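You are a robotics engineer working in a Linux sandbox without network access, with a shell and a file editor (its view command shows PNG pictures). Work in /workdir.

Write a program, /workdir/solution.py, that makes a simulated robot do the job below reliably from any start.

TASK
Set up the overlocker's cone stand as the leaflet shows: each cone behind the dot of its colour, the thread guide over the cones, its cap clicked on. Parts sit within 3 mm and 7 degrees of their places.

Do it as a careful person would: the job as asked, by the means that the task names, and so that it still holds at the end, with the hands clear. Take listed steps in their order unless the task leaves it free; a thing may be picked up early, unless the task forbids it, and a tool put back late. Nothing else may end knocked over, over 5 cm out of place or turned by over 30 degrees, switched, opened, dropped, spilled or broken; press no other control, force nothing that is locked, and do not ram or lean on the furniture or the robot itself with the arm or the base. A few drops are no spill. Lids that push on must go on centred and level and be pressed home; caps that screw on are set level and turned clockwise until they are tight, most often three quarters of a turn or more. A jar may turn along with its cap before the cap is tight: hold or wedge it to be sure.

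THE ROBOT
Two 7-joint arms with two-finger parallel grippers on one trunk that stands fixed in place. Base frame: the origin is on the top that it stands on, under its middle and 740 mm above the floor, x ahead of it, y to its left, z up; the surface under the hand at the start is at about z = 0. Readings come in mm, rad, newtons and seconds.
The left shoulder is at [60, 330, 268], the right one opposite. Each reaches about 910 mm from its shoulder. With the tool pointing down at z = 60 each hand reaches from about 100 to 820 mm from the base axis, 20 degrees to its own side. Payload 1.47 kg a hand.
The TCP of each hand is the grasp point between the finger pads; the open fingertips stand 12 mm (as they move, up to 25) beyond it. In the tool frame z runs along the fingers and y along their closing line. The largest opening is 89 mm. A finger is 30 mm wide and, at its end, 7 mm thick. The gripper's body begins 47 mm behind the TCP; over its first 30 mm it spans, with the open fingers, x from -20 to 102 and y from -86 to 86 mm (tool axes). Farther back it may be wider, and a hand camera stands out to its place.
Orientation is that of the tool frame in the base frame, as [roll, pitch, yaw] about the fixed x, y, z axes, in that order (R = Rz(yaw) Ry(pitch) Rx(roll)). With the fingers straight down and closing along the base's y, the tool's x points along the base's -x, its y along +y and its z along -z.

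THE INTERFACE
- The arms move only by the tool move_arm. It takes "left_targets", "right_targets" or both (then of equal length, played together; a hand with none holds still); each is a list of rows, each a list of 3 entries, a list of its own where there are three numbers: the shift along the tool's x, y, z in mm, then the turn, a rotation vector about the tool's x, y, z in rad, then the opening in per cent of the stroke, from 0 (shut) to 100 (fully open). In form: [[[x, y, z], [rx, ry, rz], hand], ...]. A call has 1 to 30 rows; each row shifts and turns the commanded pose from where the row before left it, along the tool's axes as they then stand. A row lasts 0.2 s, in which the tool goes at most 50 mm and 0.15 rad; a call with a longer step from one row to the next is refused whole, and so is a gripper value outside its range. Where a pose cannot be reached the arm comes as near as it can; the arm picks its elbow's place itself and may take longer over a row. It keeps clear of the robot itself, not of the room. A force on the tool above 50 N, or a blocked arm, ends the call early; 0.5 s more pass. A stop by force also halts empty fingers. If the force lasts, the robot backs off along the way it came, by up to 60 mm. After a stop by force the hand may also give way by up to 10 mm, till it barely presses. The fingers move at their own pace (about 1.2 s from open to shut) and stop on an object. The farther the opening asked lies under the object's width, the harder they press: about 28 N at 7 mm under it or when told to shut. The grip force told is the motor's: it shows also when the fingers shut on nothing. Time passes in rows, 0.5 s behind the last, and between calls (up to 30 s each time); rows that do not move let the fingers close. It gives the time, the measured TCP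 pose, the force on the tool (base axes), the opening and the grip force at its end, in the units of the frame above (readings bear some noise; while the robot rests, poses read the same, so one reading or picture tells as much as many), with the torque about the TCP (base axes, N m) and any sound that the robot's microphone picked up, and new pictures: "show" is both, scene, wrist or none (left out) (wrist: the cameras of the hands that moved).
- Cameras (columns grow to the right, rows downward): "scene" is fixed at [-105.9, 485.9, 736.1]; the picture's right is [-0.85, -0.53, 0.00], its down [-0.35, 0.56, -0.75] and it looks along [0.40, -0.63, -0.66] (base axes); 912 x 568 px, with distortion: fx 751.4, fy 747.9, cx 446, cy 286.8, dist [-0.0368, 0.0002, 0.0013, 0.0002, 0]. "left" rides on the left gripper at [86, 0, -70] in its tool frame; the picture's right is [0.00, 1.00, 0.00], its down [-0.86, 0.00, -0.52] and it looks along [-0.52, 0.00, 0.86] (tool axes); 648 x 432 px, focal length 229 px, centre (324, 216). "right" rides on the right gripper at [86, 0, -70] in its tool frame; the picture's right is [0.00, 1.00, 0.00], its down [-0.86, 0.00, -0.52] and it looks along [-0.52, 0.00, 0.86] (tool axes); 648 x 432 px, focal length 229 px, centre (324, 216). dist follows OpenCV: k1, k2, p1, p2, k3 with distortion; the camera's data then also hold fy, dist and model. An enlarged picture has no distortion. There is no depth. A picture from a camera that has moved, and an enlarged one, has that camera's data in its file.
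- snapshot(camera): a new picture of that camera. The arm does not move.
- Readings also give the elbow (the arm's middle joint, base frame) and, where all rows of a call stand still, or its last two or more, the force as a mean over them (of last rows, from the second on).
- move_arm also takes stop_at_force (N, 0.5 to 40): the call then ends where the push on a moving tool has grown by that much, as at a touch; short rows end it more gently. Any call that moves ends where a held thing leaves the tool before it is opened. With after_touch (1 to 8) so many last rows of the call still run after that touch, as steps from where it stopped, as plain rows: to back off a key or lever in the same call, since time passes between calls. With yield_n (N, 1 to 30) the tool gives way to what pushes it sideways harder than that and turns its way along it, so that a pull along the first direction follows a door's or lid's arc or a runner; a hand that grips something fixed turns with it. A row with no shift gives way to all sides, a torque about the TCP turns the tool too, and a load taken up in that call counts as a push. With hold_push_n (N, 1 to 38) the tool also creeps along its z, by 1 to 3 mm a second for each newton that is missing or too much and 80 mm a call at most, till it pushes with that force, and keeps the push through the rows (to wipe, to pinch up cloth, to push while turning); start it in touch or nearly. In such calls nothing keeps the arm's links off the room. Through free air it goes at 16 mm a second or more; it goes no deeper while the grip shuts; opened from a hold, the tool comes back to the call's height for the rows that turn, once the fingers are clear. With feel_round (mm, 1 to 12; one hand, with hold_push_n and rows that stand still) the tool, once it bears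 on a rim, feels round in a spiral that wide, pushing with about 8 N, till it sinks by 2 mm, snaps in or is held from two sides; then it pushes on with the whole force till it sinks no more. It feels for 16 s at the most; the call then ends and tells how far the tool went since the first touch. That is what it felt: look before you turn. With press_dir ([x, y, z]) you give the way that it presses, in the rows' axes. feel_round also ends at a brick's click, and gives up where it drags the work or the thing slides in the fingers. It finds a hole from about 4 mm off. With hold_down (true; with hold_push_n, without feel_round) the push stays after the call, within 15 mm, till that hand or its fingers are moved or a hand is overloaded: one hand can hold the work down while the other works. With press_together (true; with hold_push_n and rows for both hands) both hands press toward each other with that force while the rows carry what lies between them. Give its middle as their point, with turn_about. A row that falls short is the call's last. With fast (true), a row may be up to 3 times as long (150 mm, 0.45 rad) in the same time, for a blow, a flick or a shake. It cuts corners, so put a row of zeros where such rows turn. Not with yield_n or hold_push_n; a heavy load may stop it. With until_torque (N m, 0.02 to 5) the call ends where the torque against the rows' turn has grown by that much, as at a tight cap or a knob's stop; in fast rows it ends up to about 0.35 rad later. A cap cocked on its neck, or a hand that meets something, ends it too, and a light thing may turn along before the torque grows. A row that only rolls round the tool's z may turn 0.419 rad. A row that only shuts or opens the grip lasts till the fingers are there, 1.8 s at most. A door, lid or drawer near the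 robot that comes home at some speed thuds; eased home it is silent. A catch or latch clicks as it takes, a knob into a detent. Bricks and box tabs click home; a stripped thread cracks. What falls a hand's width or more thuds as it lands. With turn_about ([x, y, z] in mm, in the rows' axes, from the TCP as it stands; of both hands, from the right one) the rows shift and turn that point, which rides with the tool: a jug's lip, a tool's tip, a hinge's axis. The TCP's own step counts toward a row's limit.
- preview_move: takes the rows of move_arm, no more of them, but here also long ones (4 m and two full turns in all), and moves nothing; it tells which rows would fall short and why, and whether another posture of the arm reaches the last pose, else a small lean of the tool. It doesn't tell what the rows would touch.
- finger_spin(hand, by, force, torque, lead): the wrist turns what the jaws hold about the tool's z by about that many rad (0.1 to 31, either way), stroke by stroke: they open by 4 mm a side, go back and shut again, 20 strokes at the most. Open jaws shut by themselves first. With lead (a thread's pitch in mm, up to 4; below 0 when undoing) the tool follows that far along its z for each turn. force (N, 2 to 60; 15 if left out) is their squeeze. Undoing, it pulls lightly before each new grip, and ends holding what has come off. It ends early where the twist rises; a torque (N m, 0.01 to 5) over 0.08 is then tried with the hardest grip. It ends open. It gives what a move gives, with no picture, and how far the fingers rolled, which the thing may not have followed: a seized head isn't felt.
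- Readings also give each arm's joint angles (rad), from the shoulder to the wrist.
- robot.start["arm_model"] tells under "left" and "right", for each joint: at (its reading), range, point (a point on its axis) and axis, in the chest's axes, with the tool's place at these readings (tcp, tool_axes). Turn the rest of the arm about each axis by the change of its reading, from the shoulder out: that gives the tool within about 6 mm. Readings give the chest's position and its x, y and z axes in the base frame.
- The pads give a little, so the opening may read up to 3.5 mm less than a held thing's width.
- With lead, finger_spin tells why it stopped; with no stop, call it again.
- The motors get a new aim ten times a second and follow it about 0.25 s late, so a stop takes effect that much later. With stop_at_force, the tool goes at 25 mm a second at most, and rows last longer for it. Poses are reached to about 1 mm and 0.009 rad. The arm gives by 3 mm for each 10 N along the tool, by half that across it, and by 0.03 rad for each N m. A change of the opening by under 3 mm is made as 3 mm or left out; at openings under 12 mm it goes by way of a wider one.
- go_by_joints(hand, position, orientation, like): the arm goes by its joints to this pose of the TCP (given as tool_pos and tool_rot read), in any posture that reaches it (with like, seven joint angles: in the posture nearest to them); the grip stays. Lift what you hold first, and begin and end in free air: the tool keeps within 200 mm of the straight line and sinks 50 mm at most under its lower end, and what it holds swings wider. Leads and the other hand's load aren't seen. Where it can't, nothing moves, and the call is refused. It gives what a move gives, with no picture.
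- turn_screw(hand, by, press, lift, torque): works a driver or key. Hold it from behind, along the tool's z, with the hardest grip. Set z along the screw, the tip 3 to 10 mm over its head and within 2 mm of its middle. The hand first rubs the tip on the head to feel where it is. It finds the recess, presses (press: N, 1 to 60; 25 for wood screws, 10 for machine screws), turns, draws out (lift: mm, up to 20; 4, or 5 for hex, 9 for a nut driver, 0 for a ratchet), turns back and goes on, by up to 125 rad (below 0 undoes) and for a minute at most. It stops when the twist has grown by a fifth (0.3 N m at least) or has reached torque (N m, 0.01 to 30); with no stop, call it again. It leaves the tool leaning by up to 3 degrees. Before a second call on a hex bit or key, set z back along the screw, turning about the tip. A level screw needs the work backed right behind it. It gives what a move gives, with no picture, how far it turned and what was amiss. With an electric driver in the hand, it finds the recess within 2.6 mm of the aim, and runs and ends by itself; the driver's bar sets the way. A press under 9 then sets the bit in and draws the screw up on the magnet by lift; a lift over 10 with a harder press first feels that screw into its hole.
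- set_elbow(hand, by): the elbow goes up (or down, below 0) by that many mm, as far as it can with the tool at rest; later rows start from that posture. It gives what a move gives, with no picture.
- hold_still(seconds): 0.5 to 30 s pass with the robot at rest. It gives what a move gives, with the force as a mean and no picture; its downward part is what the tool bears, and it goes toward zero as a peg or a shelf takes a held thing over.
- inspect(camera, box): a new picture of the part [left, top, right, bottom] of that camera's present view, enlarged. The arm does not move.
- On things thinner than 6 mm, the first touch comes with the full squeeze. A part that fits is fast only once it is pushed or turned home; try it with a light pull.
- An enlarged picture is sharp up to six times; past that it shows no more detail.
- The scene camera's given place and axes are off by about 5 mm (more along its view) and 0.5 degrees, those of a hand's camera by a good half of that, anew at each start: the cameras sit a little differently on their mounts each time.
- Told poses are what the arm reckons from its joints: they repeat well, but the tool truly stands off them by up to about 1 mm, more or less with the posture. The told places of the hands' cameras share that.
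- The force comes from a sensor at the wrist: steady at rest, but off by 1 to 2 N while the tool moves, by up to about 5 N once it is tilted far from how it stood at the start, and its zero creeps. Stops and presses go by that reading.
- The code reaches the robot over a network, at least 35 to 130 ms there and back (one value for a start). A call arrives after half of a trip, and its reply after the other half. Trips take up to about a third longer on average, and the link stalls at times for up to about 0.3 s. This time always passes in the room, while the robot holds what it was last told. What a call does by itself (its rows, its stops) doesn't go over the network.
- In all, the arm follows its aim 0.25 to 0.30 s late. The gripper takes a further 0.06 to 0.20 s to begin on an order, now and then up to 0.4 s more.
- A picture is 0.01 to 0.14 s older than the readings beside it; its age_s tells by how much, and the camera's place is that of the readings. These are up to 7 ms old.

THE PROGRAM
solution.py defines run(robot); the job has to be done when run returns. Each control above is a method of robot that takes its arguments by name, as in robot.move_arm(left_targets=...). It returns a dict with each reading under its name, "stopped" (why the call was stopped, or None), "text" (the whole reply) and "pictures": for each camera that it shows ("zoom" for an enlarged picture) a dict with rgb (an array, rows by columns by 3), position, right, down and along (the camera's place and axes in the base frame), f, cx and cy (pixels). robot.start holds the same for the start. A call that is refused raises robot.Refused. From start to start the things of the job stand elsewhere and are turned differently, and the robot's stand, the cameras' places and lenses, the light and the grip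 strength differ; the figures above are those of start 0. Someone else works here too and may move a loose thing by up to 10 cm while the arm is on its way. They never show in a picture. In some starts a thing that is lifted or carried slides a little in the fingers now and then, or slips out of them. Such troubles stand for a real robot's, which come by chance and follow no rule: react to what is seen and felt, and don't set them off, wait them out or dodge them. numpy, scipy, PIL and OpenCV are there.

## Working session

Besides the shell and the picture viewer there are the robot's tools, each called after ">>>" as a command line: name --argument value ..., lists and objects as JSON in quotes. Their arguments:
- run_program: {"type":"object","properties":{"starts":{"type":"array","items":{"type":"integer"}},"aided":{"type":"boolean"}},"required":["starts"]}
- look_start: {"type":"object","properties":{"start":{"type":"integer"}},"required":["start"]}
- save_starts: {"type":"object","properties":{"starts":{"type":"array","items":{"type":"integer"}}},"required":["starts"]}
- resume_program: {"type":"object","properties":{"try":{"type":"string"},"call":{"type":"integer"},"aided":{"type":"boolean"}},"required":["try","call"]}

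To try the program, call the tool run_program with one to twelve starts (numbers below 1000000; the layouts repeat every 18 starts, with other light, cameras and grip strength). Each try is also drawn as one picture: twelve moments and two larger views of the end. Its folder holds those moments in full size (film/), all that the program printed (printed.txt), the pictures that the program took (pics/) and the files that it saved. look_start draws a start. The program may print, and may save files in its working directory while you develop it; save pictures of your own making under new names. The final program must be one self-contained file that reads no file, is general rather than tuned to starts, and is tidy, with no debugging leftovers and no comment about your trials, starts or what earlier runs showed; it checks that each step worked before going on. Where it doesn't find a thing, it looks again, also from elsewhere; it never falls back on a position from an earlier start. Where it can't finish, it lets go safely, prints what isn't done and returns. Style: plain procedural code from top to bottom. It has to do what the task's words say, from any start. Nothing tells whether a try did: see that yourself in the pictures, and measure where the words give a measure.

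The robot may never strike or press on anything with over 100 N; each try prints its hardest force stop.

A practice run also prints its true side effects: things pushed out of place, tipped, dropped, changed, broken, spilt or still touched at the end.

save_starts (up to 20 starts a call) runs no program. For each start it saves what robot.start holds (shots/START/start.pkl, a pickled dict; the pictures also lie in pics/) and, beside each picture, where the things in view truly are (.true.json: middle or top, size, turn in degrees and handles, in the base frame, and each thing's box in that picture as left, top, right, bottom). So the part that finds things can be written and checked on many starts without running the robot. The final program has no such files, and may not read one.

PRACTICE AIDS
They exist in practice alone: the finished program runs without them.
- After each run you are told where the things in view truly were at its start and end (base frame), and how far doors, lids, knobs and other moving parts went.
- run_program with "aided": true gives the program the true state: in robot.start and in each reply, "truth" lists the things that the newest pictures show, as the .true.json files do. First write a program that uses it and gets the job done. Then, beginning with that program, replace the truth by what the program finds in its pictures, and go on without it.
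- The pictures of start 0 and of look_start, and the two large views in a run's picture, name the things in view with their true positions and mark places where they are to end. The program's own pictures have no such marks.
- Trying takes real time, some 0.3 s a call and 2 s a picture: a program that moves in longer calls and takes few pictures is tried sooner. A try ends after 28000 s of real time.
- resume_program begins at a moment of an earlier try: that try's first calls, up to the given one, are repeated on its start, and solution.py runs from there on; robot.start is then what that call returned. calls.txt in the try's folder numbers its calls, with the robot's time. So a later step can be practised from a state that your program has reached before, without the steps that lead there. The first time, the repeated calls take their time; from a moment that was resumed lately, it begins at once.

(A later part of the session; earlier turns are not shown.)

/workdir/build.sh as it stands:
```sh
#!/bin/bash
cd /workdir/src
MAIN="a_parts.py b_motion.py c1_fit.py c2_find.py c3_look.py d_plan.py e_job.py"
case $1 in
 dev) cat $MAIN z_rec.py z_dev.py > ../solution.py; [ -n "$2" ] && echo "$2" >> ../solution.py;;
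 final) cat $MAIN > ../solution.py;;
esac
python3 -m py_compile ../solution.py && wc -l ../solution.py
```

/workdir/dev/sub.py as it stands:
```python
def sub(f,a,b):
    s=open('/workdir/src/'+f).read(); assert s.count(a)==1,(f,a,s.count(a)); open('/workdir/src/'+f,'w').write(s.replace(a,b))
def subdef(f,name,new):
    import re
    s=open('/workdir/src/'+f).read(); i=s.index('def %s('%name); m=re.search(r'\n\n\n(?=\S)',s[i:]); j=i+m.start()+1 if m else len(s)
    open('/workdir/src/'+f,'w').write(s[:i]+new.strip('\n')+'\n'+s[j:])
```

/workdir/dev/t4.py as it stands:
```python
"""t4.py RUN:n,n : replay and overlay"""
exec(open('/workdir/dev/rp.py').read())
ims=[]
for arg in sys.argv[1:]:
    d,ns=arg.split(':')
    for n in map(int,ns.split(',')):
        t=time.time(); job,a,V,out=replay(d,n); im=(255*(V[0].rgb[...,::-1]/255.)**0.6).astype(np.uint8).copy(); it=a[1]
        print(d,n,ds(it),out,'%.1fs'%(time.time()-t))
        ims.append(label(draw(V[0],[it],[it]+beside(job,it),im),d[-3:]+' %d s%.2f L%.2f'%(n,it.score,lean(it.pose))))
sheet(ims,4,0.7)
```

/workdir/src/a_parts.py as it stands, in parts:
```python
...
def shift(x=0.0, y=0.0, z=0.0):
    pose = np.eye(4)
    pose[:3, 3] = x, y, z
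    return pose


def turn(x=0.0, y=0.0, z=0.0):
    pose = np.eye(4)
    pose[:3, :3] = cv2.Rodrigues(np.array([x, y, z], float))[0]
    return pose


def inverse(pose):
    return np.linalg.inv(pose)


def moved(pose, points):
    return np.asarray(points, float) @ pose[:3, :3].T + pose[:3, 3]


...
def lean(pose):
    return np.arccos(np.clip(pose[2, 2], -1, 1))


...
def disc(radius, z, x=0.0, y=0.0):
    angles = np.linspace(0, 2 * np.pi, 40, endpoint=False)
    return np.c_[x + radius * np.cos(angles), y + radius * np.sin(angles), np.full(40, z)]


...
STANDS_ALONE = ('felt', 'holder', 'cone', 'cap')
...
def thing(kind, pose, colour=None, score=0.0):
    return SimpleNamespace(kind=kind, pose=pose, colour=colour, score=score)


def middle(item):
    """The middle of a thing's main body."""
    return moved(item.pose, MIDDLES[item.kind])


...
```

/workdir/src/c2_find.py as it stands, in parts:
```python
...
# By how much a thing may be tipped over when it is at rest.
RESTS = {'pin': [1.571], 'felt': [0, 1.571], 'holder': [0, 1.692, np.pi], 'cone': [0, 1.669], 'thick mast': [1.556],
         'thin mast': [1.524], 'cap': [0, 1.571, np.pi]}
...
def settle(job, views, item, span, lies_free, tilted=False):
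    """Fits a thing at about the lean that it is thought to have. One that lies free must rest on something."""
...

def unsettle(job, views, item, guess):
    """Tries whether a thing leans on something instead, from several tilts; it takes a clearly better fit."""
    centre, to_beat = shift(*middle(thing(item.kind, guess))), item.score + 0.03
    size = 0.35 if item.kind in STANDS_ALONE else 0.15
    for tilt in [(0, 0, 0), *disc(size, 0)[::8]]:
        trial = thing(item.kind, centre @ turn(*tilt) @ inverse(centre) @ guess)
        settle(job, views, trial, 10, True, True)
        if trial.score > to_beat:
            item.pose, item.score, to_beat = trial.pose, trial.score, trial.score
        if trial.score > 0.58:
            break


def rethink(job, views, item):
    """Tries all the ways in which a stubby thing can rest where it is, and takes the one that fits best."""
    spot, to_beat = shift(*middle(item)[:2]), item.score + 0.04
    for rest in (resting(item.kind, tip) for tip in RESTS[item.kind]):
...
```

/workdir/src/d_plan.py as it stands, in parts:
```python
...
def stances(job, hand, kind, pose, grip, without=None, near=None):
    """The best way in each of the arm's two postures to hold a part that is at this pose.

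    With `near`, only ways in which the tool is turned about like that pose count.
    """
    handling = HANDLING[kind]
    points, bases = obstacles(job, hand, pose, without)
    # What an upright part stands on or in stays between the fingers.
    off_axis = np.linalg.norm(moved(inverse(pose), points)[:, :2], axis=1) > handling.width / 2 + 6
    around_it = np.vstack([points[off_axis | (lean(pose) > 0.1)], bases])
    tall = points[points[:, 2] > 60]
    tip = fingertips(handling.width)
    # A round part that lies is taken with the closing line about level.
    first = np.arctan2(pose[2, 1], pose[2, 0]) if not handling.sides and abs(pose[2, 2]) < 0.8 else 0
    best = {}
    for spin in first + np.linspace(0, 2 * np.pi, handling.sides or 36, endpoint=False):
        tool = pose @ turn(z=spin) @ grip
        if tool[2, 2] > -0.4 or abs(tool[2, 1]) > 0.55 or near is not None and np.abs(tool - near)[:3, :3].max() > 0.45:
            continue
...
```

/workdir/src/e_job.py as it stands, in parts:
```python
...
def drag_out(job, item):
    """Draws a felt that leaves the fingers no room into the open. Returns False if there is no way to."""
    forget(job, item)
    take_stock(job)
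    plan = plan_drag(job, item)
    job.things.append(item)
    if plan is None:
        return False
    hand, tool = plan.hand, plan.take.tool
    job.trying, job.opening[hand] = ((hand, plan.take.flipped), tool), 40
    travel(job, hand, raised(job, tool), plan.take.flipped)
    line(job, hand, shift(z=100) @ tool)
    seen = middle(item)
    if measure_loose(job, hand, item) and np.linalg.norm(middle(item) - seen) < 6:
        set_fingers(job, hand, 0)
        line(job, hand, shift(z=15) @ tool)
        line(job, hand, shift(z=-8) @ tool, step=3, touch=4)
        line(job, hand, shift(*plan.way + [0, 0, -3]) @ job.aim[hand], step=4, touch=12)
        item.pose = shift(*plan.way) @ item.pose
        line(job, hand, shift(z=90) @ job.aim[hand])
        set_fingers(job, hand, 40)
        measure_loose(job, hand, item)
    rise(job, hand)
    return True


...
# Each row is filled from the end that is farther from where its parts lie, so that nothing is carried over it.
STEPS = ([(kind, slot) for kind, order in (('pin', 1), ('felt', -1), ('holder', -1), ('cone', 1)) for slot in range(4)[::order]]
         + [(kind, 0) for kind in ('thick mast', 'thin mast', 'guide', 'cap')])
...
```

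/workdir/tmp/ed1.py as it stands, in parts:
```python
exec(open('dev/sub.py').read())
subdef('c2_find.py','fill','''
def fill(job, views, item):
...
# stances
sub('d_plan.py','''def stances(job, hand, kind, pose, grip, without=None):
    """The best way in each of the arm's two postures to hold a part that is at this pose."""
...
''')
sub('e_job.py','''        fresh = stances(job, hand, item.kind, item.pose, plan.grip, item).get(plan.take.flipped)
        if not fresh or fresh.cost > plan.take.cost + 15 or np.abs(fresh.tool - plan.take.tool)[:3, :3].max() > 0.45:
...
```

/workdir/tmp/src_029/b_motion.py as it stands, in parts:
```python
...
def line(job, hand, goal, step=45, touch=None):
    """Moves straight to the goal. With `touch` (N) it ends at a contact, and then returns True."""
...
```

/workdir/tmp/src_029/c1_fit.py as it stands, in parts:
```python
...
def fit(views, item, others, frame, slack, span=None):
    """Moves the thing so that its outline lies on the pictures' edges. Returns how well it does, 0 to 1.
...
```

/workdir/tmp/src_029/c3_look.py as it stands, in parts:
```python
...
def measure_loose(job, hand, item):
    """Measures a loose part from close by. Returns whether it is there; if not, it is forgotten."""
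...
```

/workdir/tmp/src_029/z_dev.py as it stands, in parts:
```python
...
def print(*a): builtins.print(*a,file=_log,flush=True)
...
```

```bash
cd /workdir && export OMP_NUM_THREADS=1 OPENBLAS_NUM_THREADS=1 && cat > tmp/ed2.py <<'EOF'
exec(open('dev/sub.py').read())
sub('d_plan.py','''    # What an upright part stands on or in stays between the fingers.
    off_axis = np.linalg.norm(moved(inverse(pose), points)[:, :2], axis=1) > handling.width / 2 + 6
    around_it = np.vstack([points[off_axis | (lean(pose) > 0.1)], bases])
''','''    # What a part rests on, or an upright one sits round, stays between the fingers.
    x, y, z = moved(inverse(pose), points).T
    off_axis = np.hypot(x, y) - handling.width / 2
    between = off_axis < 6 if lean(pose) < 0.1 else (off_axis < 1) & (z < 5) & (lean(pose) < 0.9)
    around_it = np.vstack([points[~between], bases])
''')
subdef('c2_find.py','unsettle','''
def unsettle(job, views, item, guess):
    """Tries whether a thing leans on something instead, from several tilts; it takes a clearly better fit."""
    centre, to_beat = middle(thing(item.kind, guess)), item.score + 0.03
    sight = views[0].camera[:3, 3] - centre
    gentle = disc(0.35 if item.kind in STANDS_ALONE else 0.15, 0)[::8]
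    for tilt in [(0, 0, 0), *gentle] + [*disc(0.75, 0)[::5]] * (item.kind == 'felt' and lean(guess) < 0.9):
        trial = thing(item.kind, shift(*centre) @ turn(*tilt) @ shift(*-centre) @ guess)
        if np.linalg.norm(tilt) > 0.5:
            trial.pose = shift(*sight / sight[2] * 15) @ trial.pose
        settle(job, views, trial, 10, True, True)
        if trial.score > to_beat:
            item.pose, item.score, to_beat = trial.pose, trial.score, trial.score
        if trial.score > 0.58:
            break
''')
EOF
python3 dev/t4.py 029_start103:36,49 029_start91:71; python3 tmp/ed2.py; python3 dev/t4.py 029_start103:36,49 029_start91:71; grep -h "measure_loose.*felt" runs/029_*/log.txt | grep -v 'tilt 0/0' | wc -l;  grep "measure_loose.*felt" runs/029_*/log.txt | grep -v 'tilt [0-3]/[0-3]$' | sed 's/.log.txt:  / /; s/runs.//; s/ d \[.*r \[[^]]*\]//' | cut -c1-130 | head -70
```

```text
029_start103 36 felt(283,-199,53) s0.37 False 1.8s
029_start103 49 felt(282,-196,48) L0.34 s0.38 False 1.8s
029_start91 71 felt(269,-235,36) L1.79 s0.62 True 2.1s
248
029_start100 v080 measure_loose [0s] felt(257,-274,36) s0.74 True ERR [-0.4 -0.8 -0.5] tilt 0/180
029_start100 v081 measure_loose [1s] felt(264,-274,35) s0.76 True ERR [-0.7 -0.2 -0.5] tilt 0/180
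029_start100 v082 measure_loose [0s] felt(264,-274,35) s0.74 True ERR [-0.6 -0.1 -0.5] tilt 0/180
029_start100 v083 measure_loose [1s] felt(272,-275,35) s0.77 True ERR [-0.3 -0.8 -0.6] tilt 0/180
029_start100 v084 measure_loose [0s] felt(272,-275,35) s0.75 True ERR [-0.2 -0.9 -0.6] tilt 0/180
029_start100 v085 measure_loose [1s] felt(274,-275,35) s0.73 True ERR [ 0.1 -0.7 -0.6] tilt 0/180
029_start100 v086 measure_loose [0s] felt(274,-275,35) s0.75 True ERR [ 0.1 -0.9 -0.6] tilt 0/180
029_start100 v087 measure_loose [1s] felt(276,-275,35) s0.74 True ERR [-0.2 -0.6 -0.6] tilt 0/180
029_start100 v088 measure_loose [0s] felt(275,-275,35) s0.75 True ERR [-0.7 -0.6 -0.6] tilt 0/180
029_start100 v089 measure_loose [1s] felt(277,-275,35) s0.74 True ERR [ 0.1 -0.6 -0.6] tilt 0/180
029_start100 v090 measure_loose [0s] felt(277,-275,35) s0.75 True ERR [ 0.2 -1.  -0.6] tilt 0/180
029_start100 v091 measure_loose [1s] felt(278,-275,35) s0.75 True ERR [-0.2 -0.7 -0.6] tilt 0/180
029_start100 v092 measure_loose [0s] felt(278,-275,35) s0.75 True ERR [-0.4 -0.8 -0.7] tilt 0/180
029_start100 v093 measure_loose [1s] felt(278,-275,35) s0.75 True ERR [-0.1 -0.6 -0.6] tilt 0/180
029_start100 v094 measure_loose [0s] felt(278,-275,35) s0.75 True ERR [-0.3 -0.9 -0.7] tilt 0/180
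029_start100 v095 measure_loose [1s] felt(278,-275,35) s0.75 True ERR [ 0.2 -0.7 -0.6] tilt 0/180
029_start100 v096 measure_loose [0s] felt(278,-275,35) s0.75 True ERR [ 0.1 -0.8 -0.6] tilt 0/180
029_start100 v097 measure_loose [1s] felt(279,-275,35) s0.74 True ERR [ 0.  -1.  -0.6] tilt 0/180
029_start100 v098 measure_loose [0s] felt(279,-275,35) s0.75 True ERR [-0.  -1.  -0.7] tilt 0/180
029_start100 v099 measure_loose [1s] felt(280,-275,35) s0.74 True ERR [ 0.1 -0.9 -0.6] tilt 0/180
029_start100 v100 measure_loose [0s] felt(280,-275,35) s0.75 True ERR [ 0.1 -0.6 -0.6] tilt 0/180
029_start100 v101 measure_loose [1s] felt(280,-275,35) s0.74 True ERR [-0.4 -0.6 -0.6] tilt 0/180
029_start100 v102 measure_loose [0s] felt(280,-275,35) s0.74 True ERR [-0.4 -0.8 -0.7] tilt 0/180
029_start100 v103 measure_loose [1s] felt(281,-274,35) s0.74 True ERR [-0.2 -0.3 -0.6] tilt 0/180
029_start100 v104 measure_loose [0s] felt(281,-275,35) s0.74 True ERR [-0.3 -0.5 -0.7] tilt 0/180
029_start100 v105 measure_loose [1s] felt(281,-274,35) s0.73 True ERR [-0.  -0.4 -0.7] tilt 0/180
029_start100 v106 measure_loose [0s] felt(281,-274,35) s0.74 True ERR [-0.2 -0.4 -0.7] tilt 0/180
029_start100 v107 measure_loose [1s] felt(281,-274,35) s0.73 True ERR [ 0.1 -0.2 -0.6] tilt 0/180
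029_start100 v108 measure_loose [0s] felt(281,-274,35) s0.74 True ERR [-0.2 -0.1 -0.7] tilt 0/180
029_start100 v109 measure_loose [1s] felt(281,-274,35) s0.74 True ERR [ 0.  -0.3 -0.6] tilt 0/180
029_start100 v110 measure_loose [0s] felt(281,-274,35) s0.74 True ERR [ 0.  -0.3 -0.7] tilt 0/180
029_start100 v111 measure_loose [1s] felt(281,-274,35) s0.74 True ERR [ 0.  -0.4 -0.7] tilt 0/180
029_start100 v112 measure_loose [0s] felt(281,-274,35) s0.74 True ERR [ 0.1 -0.5 -0.7] tilt 0/180
029_start100 v113 measure_loose [1s] felt(281,-274,35) s0.74 True ERR [-0.4 -0.5 -0.6] tilt 0/180
029_start100 v114 measure_loose [0s] felt(281,-274,35) s0.74 True ERR [-0.2 -0.4 -0.7] tilt 0/180
029_start100 v115 measure_loose [1s] felt(281,-275,35) s0.74 True ERR [ 0.1 -0.5 -0.6] tilt 0/180
029_start100 v116 measure_loose [0s] felt(281,-275,35) s0.74 True ERR [ 0.1 -0.6 -0.7] tilt 0/180
029_start100 v117 measure_loose [1s] felt(281,-275,35) s0.73 True ERR [-0.  -0.6 -0.7] tilt 0/180
029_start100 v118 measure_loose [0s] felt(281,-274,35) s0.74 True ERR [-0.2 -0.4 -0.7] tilt 0/180
029_start100 v119 measure_loose [1s] felt(280,-275,35) s0.74 True ERR [-0.6 -0.7 -0.7] tilt 0/180
029_start100 v120 measure_loose [0s] felt(281,-274,35) s0.75 True ERR [-0.5 -0.4 -0.7] tilt 0/180
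029_start100 v121 measure_loose [1s] felt(281,-275,35) s0.74 True ERR [ 0.7 -0.5 -0.6] tilt 0/180
029_start100 v122 measure_loose [0s] felt(280,-274,35) s0.74 True ERR [ 0.4 -0.5 -0.7] tilt 0/180
029_start100 v123 measure_loose [1s] felt(280,-274,35) s0.74 True ERR [ 0.3 -0.1 -0.7] tilt 0/180
029_start100 v124 measure_loose [0s] felt(280,-274,35) s0.74 True ERR [ 0.1 -0.1 -0.7] tilt 0/180
029_start100 v125 measure_loose [1s] felt(280,-274,35) s0.74 True ERR [ 0.1  0.  -0.6] tilt 0/180
029_start100 v126 measure_loose [0s] felt(280,-274,35) s0.74 True ERR [ 0.2 -0.1 -0.7] tilt 0/180
029_start100 v127 measure_loose [1s] felt(280,-274,35) s0.74 True ERR [-0.6 -0.2 -0.7] tilt 0/180
029_start100 v128 measure_loose [0s] felt(281,-274,35) s0.74 True ERR [-0.  -0.2 -0.7] tilt 0/180
029_start100 v129 measure_loose [1s] felt(281,-274,35) s0.73 True ERR [ 0.1 -0.  -0.6] tilt 0/180
029_start100 v130 measure_loose [0s] felt(281,-274,35) s0.74 True ERR [ 0.   0.  -0.7] tilt 0/180
029_start100 v131 measure_loose [1s] felt(281,-274,35) s0.74 True ERR [-0.6 -1.  -0.7] tilt 0/180
029_start100 v132 measure_loose [0s] felt(281,-274,35) s0.74 True ERR [-0.5 -1.  -0.7] tilt 0/180
029_start100 v133 measure_loose [1s] felt(282,-274,35) s0.73 True ERR [-0.3 -0.5 -0.6] tilt 0/180
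029_start100 v134 measure_loose [0s] felt(282,-273,35) s0.74 True ERR [-0.5 -0.5 -0.7] tilt 0/180
029_start100 v135 measure_loose [1s] felt(282,-273,35) s0.73 True ERR [ 0.2 -0.5 -0.7] tilt 0/180
029_start100 v136 measure_loose [0s] felt(282,-274,35) s0.74 True ERR [-0.2 -0.6 -0.7] tilt 0/180
029_start100 v137 measure_loose [1s] felt(282,-273,35) s0.72 True ERR [ 0.1 -0.3 -0.7] tilt 0/180
029_start100 v138 measure_loose [0s] felt(282,-274,35) s0.74 True ERR [ 0.1 -0.5 -0.7] tilt 0/180
029_start100 v139 measure_loose [1s] felt(283,-274,35) s0.73 True ERR [-0.4 -0.7 -0.7] tilt 0/180
029_start100 v140 measure_loose [0s] felt(282,-273,35) s0.74 True ERR [-0.5 -0.5 -0.6] tilt 0/180
029_start100 v141 measure_loose [1s] felt(283,-274,35) s0.73 True ERR [-0.4 -0.6 -0.6] tilt 0/180
029_start100 v142 measure_loose [0s] felt(282,-274,35) s0.74 True ERR [-0.6 -0.6 -0.7] tilt 0/180
029_start100 v143 measure_loose [1s] felt(283,-274,35) s0.73 True ERR [-0.4 -0.7 -0.7] tilt 0/180
029_start100 v144 measure_loose [0s] felt(283,-274,35) s0.74 True ERR [-0.5 -0.8 -0.7] tilt 0/180
029_start100 v145 measure_loose [1s] felt(282,-274,35) s0.72 True ERR [-0.5 -0.6 -0.6] tilt 0/180
029_start103 v033 measure_loose [0s] felt(278,-199,47) L0.47 s0.73 True ERR [-0.3  0.1 -0.5] tilt 27/153
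029_start103 v034 measure_loose [1s] felt(277,-199,45) L0.40 s0.58 True ERR [-0.6 -0.2 -2. ] tilt 23/153
029_start103 v035 measure_loose [0s] felt(278,-199,47) L0.47 s0.73 True ERR [-0.  -0.3 -0.5] tilt 27/153
029_start103 v036 measure_loose [1s] felt(283,-199,53) s0.37 False ERR [-0.9 -0.3  3.8] tilt 2/147Traceback (most recent call last):
  File "/workdir/dev/t4.py", line 7, in <module>
    t=time.time(); job,a,V,out=replay(d,n); im=(255*(V[0].rgb[...,::-1]/255.)**0.6).astype(np.uint8).copy(); it=a[1]
                               ~~~~~~^^^^^
  File "<string>", line 30, in replay
  File "c3_look", line 204, in measure_loose
  File "c2_find", line 211, in unsettle
TypeError: can't multiply sequence by non-int of type 'numpy.bool'
```

```bash
cd /workdir && export OMP_NUM_THREADS=1 OPENBLAS_NUM_THREADS=1 && python3 - <<'EOF'
exec(open('dev/sub.py').read())
sub('c2_find.py','''    for tilt in [(0, 0, 0), *gentle] + [*disc(0.75, 0)[::5]] * (item.kind == 'felt' and lean(guess) < 0.9):
''','''    steep = disc(0.75, 0)[::5] if item.kind == 'felt' and lean(guess) < 0.9 else []
    for tilt in [(0, 0, 0), *gentle, *steep]:
''')
EOF
grep "measure_loose.*felt" runs/029_*/log.txt | python3 -c "
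import sys,re
for l in sys.stdin:
    m=re.search(r'tilt (\d+)/(\d+)',l)
    if not m: continue
    a,b=map(int,m.groups()); a=min(a,180-a); b=min(b,180-b)
    if abs(a-b)>5 or 'False' in l: print(re.sub(r' d \[.*r \[[^]]*\]','',l.replace('/log.txt:  ',' ').replace('runs/',''))[:125].strip())
" | head -30; python3 dev/t4.py 029_start103:34,36,49 029_start91:71
```

```text
029_start103 v036 measure_loose [1s] felt(283,-199,53) s0.37 False ERR [-0.9 -0.3  3.8] tilt 2/147
029_start103 v044 measure_loose [1s] felt(255,-242,44) L0.34 s0.57 True ERR [-1.3 -3.  -2.2] tilt 20/13
029_start103 v046 measure_loose [1s] felt(256,-239,44) L0.34 s0.54 True ERR [ 0.1  0.5 -2.2] tilt 20/13
029_start103 v049 measure_loose [2s] felt(282,-196,45) L0.34 s0.38 False ERR [-4.4 -0.9 -4.7] tilt 19/144
029_start91 v071 measure_loose [1s] felt(272,-246,28) L0.65 s0.21 False ERR [ 0.8 -5.6 -2.6] tilt 37/133
029_start95 v074 measure_loose [1s] felt(312,-342,26) L0.38 s0.56 True ERR [ 1.7 -0.4 -0.8] tilt 22/149
029_start97 v108 measure_loose [2s] felt(253,-192,46) s0.41 False ERR [-0.6  0.5  3.9] tilt 0/167
029_start103 34 felt(277,-199,45) L0.40 s0.58 True 2.3s
029_start103 36 felt(284,-199,49) L0.58 s0.70 True 3.3s
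029_start103 49 felt(287,-195,50) L0.66 s0.45 True 3.3s
029_start91 71 felt(271,-239,31) L0.83 s0.65 True 2.5s
```

```bash
cd /workdir && export OMP_NUM_THREADS=1 OPENBLAS_NUM_THREADS=1 && python3 - <<'EOF'
exec(open('dev/sub.py').read())
sub('c2_find.py','''        settle(job, views, trial, 10, True, True)
        if trial.score > to_beat:
            item.pose, item.score, to_beat = trial.pose, trial.score, trial.score
        if trial.score > 0.58:
''','''        settle(job, views, trial, 10, True, True)
        if 0.36 < trial.score < 0.65:
            settle(job, views, trial, 4, True, True)
        if trial.score > to_beat:
            item.pose, item.score, to_beat = trial.pose, trial.score, trial.score
        if trial.score > 0.6:
''')
EOF
python3 dev/t4.py 029_start103:34,36,44,46,49 029_start91:71 029_start95:74 029_start97:108
```

```text
029_start103 34 felt(278,-199,46) L0.47 s0.67 True 3.4s
029_start103 36 felt(284,-199,49) L0.58 s0.70 True 3.3s
029_start103 44 felt(255,-242,44) L0.35 s0.56 True 2.4s
029_start103 46 felt(256,-239,44) L0.34 s0.54 True 6.3s
029_start103 49 felt(287,-195,50) L0.65 s0.45 True 3.7s
029_start91 71 felt(271,-239,31) L0.83 s0.65 True 2.6s
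029_start95 74 felt(308,-348,47) L1.58 s0.59 True 3.2s
029_start97 108 felt(253,-194,42) L0.23 s0.52 True 5.0s
```

View /workdir/tmp/m.png

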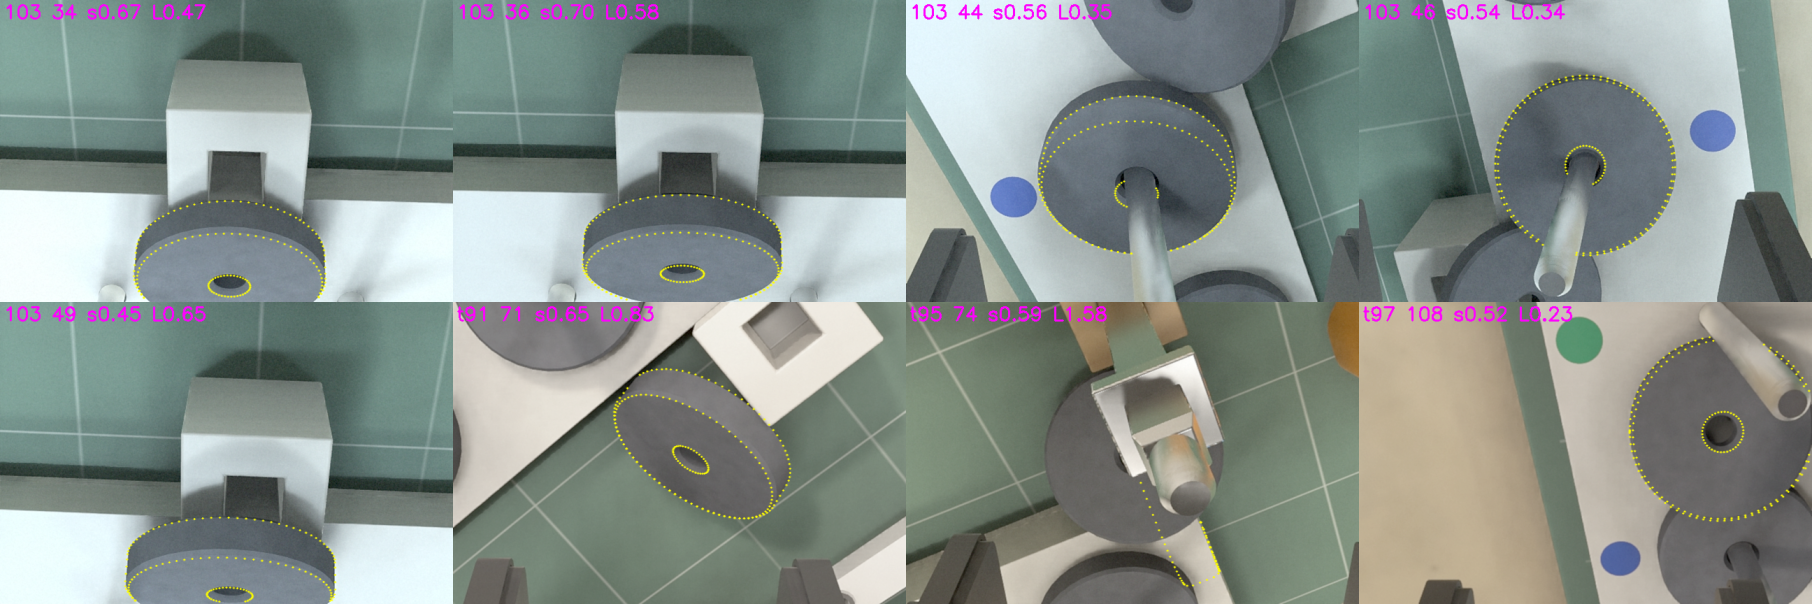

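```bash
cd /workdir && export OMP_NUM_THREADS=1 OPENBLAS_NUM_THREADS=1 && python3 - <<'EOF'
exec(open('dev/sub.py').read())
sub('c2_find.py',"""'felt': [0, 1.571], 'holder'""","""'holder'""")
sub('c2_find.py',"""if item.kind == 'felt' and lean(guess) < 0.9 else []""","""if item.kind == 'felt' else []""")
sub('e_job.py','''        line(job, hand, shift(z=-8) @ tool, step=3, touch=4)
        line(job, hand, shift(*plan.way + [0, 0, -3]) @ job.aim[hand], step=4, touch=12)
''','''        line(job, hand, shift(z=-10) @ tool, step=2, touch=3)
        line(job, hand, shift(*plan.way) @ job.aim[hand], step=3, touch=12)
''')
sub('e_job.py','''    seen = middle(item)
    if measure_loose(job, hand, item) and np.linalg.norm(middle(item) - seen) < 6:
        set_fingers''','''    seen = middle(item)
    if measure_loose(job, hand, item) and np.linalg.norm(middle(item) - seen) < 6:
        tool = shift(*middle(item) - seen) @ tool
        set_fingers''')
EOF
cat dev/mock.py | head -60; for s in 0 1 3 7 9 13 16; do ls -d shots/$s 2>/dev/null; done
```

```text
"""kinematic mock with stubbed vision: mock.py START [cover KIND N]"""
import sys,os,pickle,json,time,numpy as np
from scipy.spatial.transform import Rotation as Ro
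for f in 'a_parts b_motion c1_fit c2_find c3_look d_plan e_job'.split(): exec(compile(open(f'/workdir/src/{f}.py').read(),f,'exec'),globals())
np.set_printoptions(precision=1,suppress=True,linewidth=200)
NAMES={'spool pin':'pin','felt cushion':'felt','cone holder':'holder'}
def start_of(i):
    s=pickle.load(open(f'/workdir/shots/{i}/start.pkl','rb'))
    s['truth']=sum([json.load(open(f'/workdir/shots/{i}/pics/000_{c}.true.json'))['things'] for c in ('scene','left','right')],[]); return s
class R:
    Refused=KeyError
    def __init__(x,s): x.start=s; x.cur=dict(s,stopped=None,text=''); x.job=None
    def go_by_joints(x,hand,position,orientation,like):
        x.cur=dict(x.cur,**{hand+'_tool_pos':position,hand+'_tool_rot':orientation,hand+'_joint angles':like}); return x.cur
    def move_arm(x,**k):
        h='left' if 'left_targets' in k else 'right'; p=np.array(x.cur[h+'_tool_pos']); M=Ro.from_euler('xyz',x.cur[h+'_tool_rot']).as_matrix()
        assert len(k[h+'_targets'])<=30
        for d,r,o in k[h+'_targets']:
            assert np.linalg.norm(d)<=50 and np.linalg.norm(r)<=.15 and 0<=o<=100
            p=p+M@d; M=M@Ro.from_rotvec(r).as_matrix()
        json.dumps(k)
        x.cur=dict(x.cur,**{h+'_tool_pos':list(p),h+'_tool_rot':list(Ro.from_matrix(M).as_euler('xyz')),h+'_grip_width':max(o*.892,HANDLING[x.job.wanted[0]].width if x.job.wanted else 0),h+'_gripper_force':20,'heard':'snap'}); return x.cur
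    def hold_still(x,**k): return x.cur
    def preview_move(x,**k): return {'text':'every row is in reach'}
def get_bearings(job):
    job.robot.job=job; truth=job.robot.start['truth']; pins=[t['centre'] for t in truth if t['name']=='spool pin']
    x=pins[0][0]; y=[p[1] for p in pins]; y0=min((0,50,100,150,200,300),key=lambda d:sum(min(abs(v-d-17-52*k) for k in range(4)) for v in y))
    job.plate=thing('plate',shift(x+25,y0-200,9)); job.mat=thing('mat',shift(x+100.8,y0-200,0)); job.dots=COLOURS
    job.built+=[job.mat,job.plate,thing('rack',shift(x,y0+95,9)),thing('tall block',shift(x+175,y0-35,9)),thing('low block',shift(x+125,y0-355,9)),thing('rests',shift(x+205,y0-200,9))]
    job.clutter=np.array([[x+288+d,y0+v,30+2*d] for d in range(0,60,15) for v in range(-400,1,15)],float)
    job.things+=[thing('thick mast',shift(x+175,y0-35,9)),thing('thin mast',shift(x+125,y0-355,9)),thing('guide',shift(x+205,y0-200,21)),thing('cap',shift(x+190,y0-560,9))]+[thing('pin',shift(x,y0+17+52*k,9)) for k in range(4)]
    for t in truth:
        k=NAMES.get(t['name'],'cone' if 'overlock cone' in t['name'] else None)
        if k and k!='pin':
            o=thing(k,shift(*t['centre'])@shift(z=-HANDLING[k].height/2),t['name'].split()[0] if k=='cone' else None)
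            if not any(p.kind==k and apart(p.pose,o.pose)<10 for p in job.things): job.things.append(o)
    for k,c,n in PARTS:
        for j in range(n-sum((t.kind,t.colour)==(k,c) for t in job.things)): job.things.append(thing(k,shift(x+160,y0-480+j*60+(k=='holder')*520,9),c))
    job.wall=job.plate.pose[0,3]+481
    for t in job.things: t.score=.6
    take_stock(job)
look_again=measure_loose=sits=lambda *a:True
measure_grip=measure_seat=look_around=survey=lambda *a:None
_take=take
def show(plan): return ' '.join(map(str,(plan.item.kind,middle(plan.item),'L%.1f h%.1f'%(lean(plan.item.pose),heading(plan.item.pose)),plan.hand,'cost %.0f'%plan.cost,'flip',plan.take.flipped,'put' if plan.put else 'stop %s L%.1f'%(plan.stop[:3,3],lean(plan.stop)),'toollean %.2f pitch %.2f'%(np.pi-lean(plan.take.tool),np.arctan2(-plan.grip[0,2],-plan.grip[2,2])))))
def take(job,plan):
    if len(sys.argv)<3: print(' take',show(plan))
    return _take(job,plan)
_fit=fit_part; TM=[]
def fit_part(job,kind,slot):
    if len(sys.argv)>2 and kind in sys.argv[2].split(',') and slot==(2 if kind in('pin','holder','cone','felt') else 0):
        rng=np.random.default_rng(1); col=job.dots[slot] if kind=='cone' else None; seat=seat_of(job,kind,slot); job.barred=[]
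        it=[t for t in job.things if (t.kind,t.colour)==(kind,col)][0]; keep=it.pose; res=[]
        while len(res)<int(sys.argv[3]):
            p=np.array([job.plate.pose[0,3]+rng.uniform(-160,230),job.plate.pose[1,3]+rng.uniform(-450,450),0]); p[2]=ground(job,p[None])[0]
            tip=rng.choice([t for t in RESTS.get(kind,[0]) if t>1] or [0]); it.pose=shift(*p)@turn(z=rng.uniform(0,6.3))@resting(kind,tip); take_stock(job)
            P=moved(it.pose,SKINS[kind]); O=np.vstack([q for i,q in job.skins if i is not it]+[COLUMN*[62,62,1]+[60,y,0] for y in(330,-330)])[::3]
            if np.linalg.norm(P[::4,None,:2]-O[:,:2],axis=2).min()<4 or np.ptp(ground(job,P))>0 or min(radius(h,it.pose) for h in SHOULDERS)<70: continue
            t=time.time(); take_stock(job); plan=plan_part(job,[it],seat); res.append("none" if not plan else plan.stops); TM.append(time.time()-t)
            if not plan or len(sys.argv)>4: print('  %.1fs'%(time.time()-t),show(plan) if plan else ('NONE',kind,middle(it),'L%.1f h%.1f'%(lean(it.pose),heading(it.pose)),'gap %.0f'%np.linalg.norm(P[::4,None,:2]-O[:,:2],axis=2).min()))
shots/0
shots/1
shots/3
shots/7
shots/9
shots/13
shots/16
```

```bash
cd /workdir && export OMP_NUM_THREADS=1 OPENBLAS_NUM_THREADS=1 && for s in 0 1 2 3 4 5 6 7 8 9 10 11 12 13 14 15 16 17; do python3 dev/mock.py $s > tmp/mock_$s.txt 2>&1; echo "$s: $(grep -c take tmp/mock_$s.txt) takes, $(grep -c stop tmp/mock_$s.txt) stops, maxcost $(grep -o 'cost [0-9-]*' tmp/mock_$s.txt | cut -d' ' -f2 | sort -n | tail -1) $(tail -1 tmp/mock_$s.txt | cut -c1-80)"; done
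```

```text
0: 22 takes, 2 stops, maxcost 87 8s
1: 21 takes, 1 stops, maxcost 78 8s
2: 20 takes, 0 stops, maxcost 25 5s
3: 20 takes, 0 stops, maxcost 24 5s
4: 20 takes, 0 stops, maxcost 24 5s
5: 21 takes, 1 stops, maxcost 84 6s
6: 21 takes, 1 stops, maxcost 79 7s
7: 21 takes, 1 stops, maxcost 80 6s
8: 20 takes, 0 stops, maxcost 28 5s
9: 21 takes, 1 stops, maxcost 82 7s
10: 21 takes, 1 stops, maxcost 78 6s
11: 21 takes, 1 stops, maxcost 83 7s
12: 22 takes, 2 stops, maxcost 87 9s
13: 21 takes, 1 stops, maxcost 85 6s
14: 21 takes, 1 stops, maxcost 80 6s
15: 20 takes, 0 stops, maxcost 26 6s
16: 20 takes, 0 stops, maxcost 25 5s
17: 22 takes, 2 stops, maxcost 82 10s
```

```bash
cd /workdir && export OMP_NUM_THREADS=1 OPENBLAS_NUM_THREADS=1 && for s in 0 1 5 9 12 17; do echo == $s; grep -n 'felt\|holder' tmp/mock_$s.txt | cut -c1-130; done 2>&1 | head -70; cp -r src tmp/src_030a; cp -r tmp/src_029/* src/; for s in 0 1 5 9 12 17; do python3 dev/mock.py $s | grep -c stop; done; cp -r tmp/src_030a/* src/
```

```text
== 0
5: take felt [ 235. -604.   14.] L0.0 h-0.0 right cost 15 flip False put toollean 0.00 pitch -0.00
6: take felt [  38. -582.    5.] L0.0 h-0.0 right cost 13 flip True put toollean 0.00 pitch -0.00
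7: take felt [ 282. -503.   14.] L0.0 h-0.0 right cost 20 flip True put toollean 0.00 pitch -0.00
8: take felt [  29. -429.    5.] L0.0 h-0.0 right cost 87 flip True stop [ 181.8 -493.2    9. ] L0.0 toollean 0.80 pitch 0.80
9: take felt [ 181.8 -493.2   14. ] L0.0 h-0.0 right cost 10 flip True put toollean 0.00 pitch -0.00
10: take holder [ 327. -611.   28.] L0.0 h-0.0 right cost 10 flip False put toollean 0.00 pitch -0.00
11: take holder [ 282. -415.   28.] L0.0 h-0.0 right cost 17 flip True put toollean 0.00 pitch -0.00
12: take holder [ 353. -419.   28.] L0.0 h-0.0 right cost 16 flip True put toollean 0.00 pitch -0.00
13: take holder [ 350. -526.   28.] L0.0 h-0.0 right cost 17 flip True put toollean 0.00 pitch -0.00
== 1
5: take felt [ 314. -515.   14.] L0.0 h-0.0 right cost 18 flip False put toollean 0.00 pitch -0.00
6: take felt [ 190. -503.   14.] L0.0 h-0.0 right cost 13 flip True put toollean 0.00 pitch -0.00
7: take felt [ 342. -480.   14.] L0.0 h-0.0 right cost 21 flip True put toollean 0.00 pitch -0.00
8: take felt [ 342. -420.   14.] L0.0 h-0.0 right cost 27 flip True put toollean 0.00 pitch -0.00
9: take holder [ 276. -621.   28.] L0.0 h-0.0 right cost 9 flip False put toollean 0.00 pitch -0.00
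10: take holder [ 282. -415.   28.] L0.0 h-0.0 right cost 15 flip True put toollean 0.00 pitch -0.00
11: take holder [ 414. -514.   28.] L0.0 h-0.0 right cost 15 flip True put toollean 0.00 pitch -0.00
12: take holder [ 390. -382.   28.] L0.0 h-0.0 right cost 18 flip True put toollean 0.00 pitch -0.00
== 5
5: take felt [ 239. -612.   14.] L0.0 h-0.0 right cost 4 flip False put toollean 0.00 pitch -0.00
6: take felt [ 350. -523.   14.] L0.0 h-0.0 right cost 8 flip False put toollean 0.00 pitch -0.00
7: take felt [  37. -571.    5.] L0.0 h-0.0 right cost 13 flip True put toollean 0.00 pitch -0.00
8: take felt [ 115. -435.    5.] L0.0 h-0.0 right cost 84 flip False stop [ 231.8 -493.2    9. ] L0.0 toollean 0.55 pitch -0.55
9: take felt [ 231.8 -493.2   14. ] L0.0 h0.7 right cost 12 flip True put toollean 0.00 pitch -0.00
10: take holder [ 332. -591.   28.] L0.0 h-0.0 right cost 9 flip False put toollean 0.00 pitch -0.00
11: take holder [ 415. -639.   26.] L0.0 h-0.0 right cost 5 flip False put toollean 0.00 pitch -0.00
12: take holder [ 312. -435.   28.] L0.0 h-0.0 right cost 12 flip True put toollean 0.00 pitch -0.00
13: take holder [ 424. -391.   28.] L0.0 h-0.0 right cost 15 flip True put toollean 0.00 pitch -0.00
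== 9
5: take felt [ 319. -634.   13.] L0.0 h-0.0 right cost 4 flip False put toollean 0.00 pitch -0.00
6: take felt [  86. -599.    5.] L0.0 h-0.0 right cost 7 flip False put toollean 0.00 pitch -0.00
7: take felt [ 124. -505.    5.] L0.0 h-0.0 right cost 13 flip True put toollean 0.00 pitch -0.00
8: take felt [ 196. -405.   14.] L0.0 h-0.0 right cost 8 flip True put toollean 0.00 pitch -0.00
9: take holder [ 467. -592.   28.] L0.0 h-0.0 right cost 10 flip False put toollean 0.00 pitch -0.00
10: take holder [ 406. -510.   28.] L0.0 h-0.0 right cost 6 flip False put toollean 0.00 pitch -0.00
11: take holder [ 332. -415.   28.] L0.0 h-0.0 right cost 22 flip True put toollean 0.00 pitch -0.00
12: take holder [ 403. -375.   28.] L0.0 h-0.0 right cost 82 flip False stop [ 265.5 -428.1    9. ] L0.0 toollean 0.30 pitch -0.30
13: take holder [ 265.5 -428.1   28. ] L0.0 h1.6 right cost 12 flip True put toollean 0.00 pitch -0.00
== 12
5: take felt [ 350. -544.   14.] L0.0 h-0.0 right cost 5 flip False put toollean 0.00 pitch -0.00
6: take felt [ 266. -497.   14.] L0.0 h-0.0 right cost 8 flip False put toollean 0.00 pitch -0.00
7: take felt [ 392. -480.   14.] L0.0 h-0.0 right cost 37 flip True put toollean 0.00 pitch -0.00
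8: take felt [  36. -429.    5.] L0.0 h-0.0 right cost 87 flip True stop [ 231.8 -525.8    9. ] L0.0 toollean 0.80 pitch 0.80
9: take felt [ 231.8 -525.8   14. ] L0.0 h0.2 right cost 6 flip True put toollean 0.00 pitch -0.00
10: take holder [ 330. -629.   28.] L0.0 h-0.0 right cost 9 flip False put toollean 0.00 pitch -0.00
11: take holder [ 424. -503.   28.] L0.0 h-0.0 right cost 6 flip False put toollean 0.00 pitch -0.00
12: take holder [ 319. -410.   28.] L0.0 h-0.0 right cost 14 flip True put toollean 0.00 pitch -0.00
13: take holder [ 441. -426.   28.] L0.0 h-0.0 right cost 14 flip True put toollean 0.00 pitch -0.00
== 17
5: take felt [ 247. -549.   14.] L0.0 h-0.0 right cost 4 flip False put toollean 0.00 pitch -0.00
6: take felt [ 332. -503.   14.] L0.0 h-0.0 right cost 9 flip False put toollean 0.00 pitch -0.00
7: take felt [ 392. -480.   14.] L0.0 h-0.0 right cost 23 flip True put toollean 0.00 pitch -0.00
8: take felt [ 184. -417.   12.] L0.0 h-0.0 right cost 82 flip True stop [ 231.8 -493.2    9. ] L0.0 toollean 0.55 pitch 0.55
9: take felt [ 231.8 -493.2   14. ] L0.0 h-1.0 right cost 6 flip True put toollean 0.00 pitch -0.00
10: take holder [ 332. -591.   28.] L0.0 h-0.0 right cost 9 flip False put toollean 0.00 pitch -0.00
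11: take holder [ 482. -512.   26.] L0.0 h-0.0 right cost 5 flip False put toollean 0.00 pitch -0.00
12: take holder [ 395. -437.   28.] L0.0 h-0.0 right cost 21 flip True put toollean 0.00 pitch -0.00
13: take holder [ 332. -415.   28.] L0.0 h-0.0 right cost 16 flip True put toollean 0.00 pitch -0.00
2
1
1
1
2
2
```

```bash
cd /workdir && ./build.sh dev && cp -r src tmp/src_030 && du -sh runs && df -h /workdir | tail -1
```

```text
1812 ../solution.py
7.4G	runs
/dev/vda        252G  9.5G   72G  12% /
```

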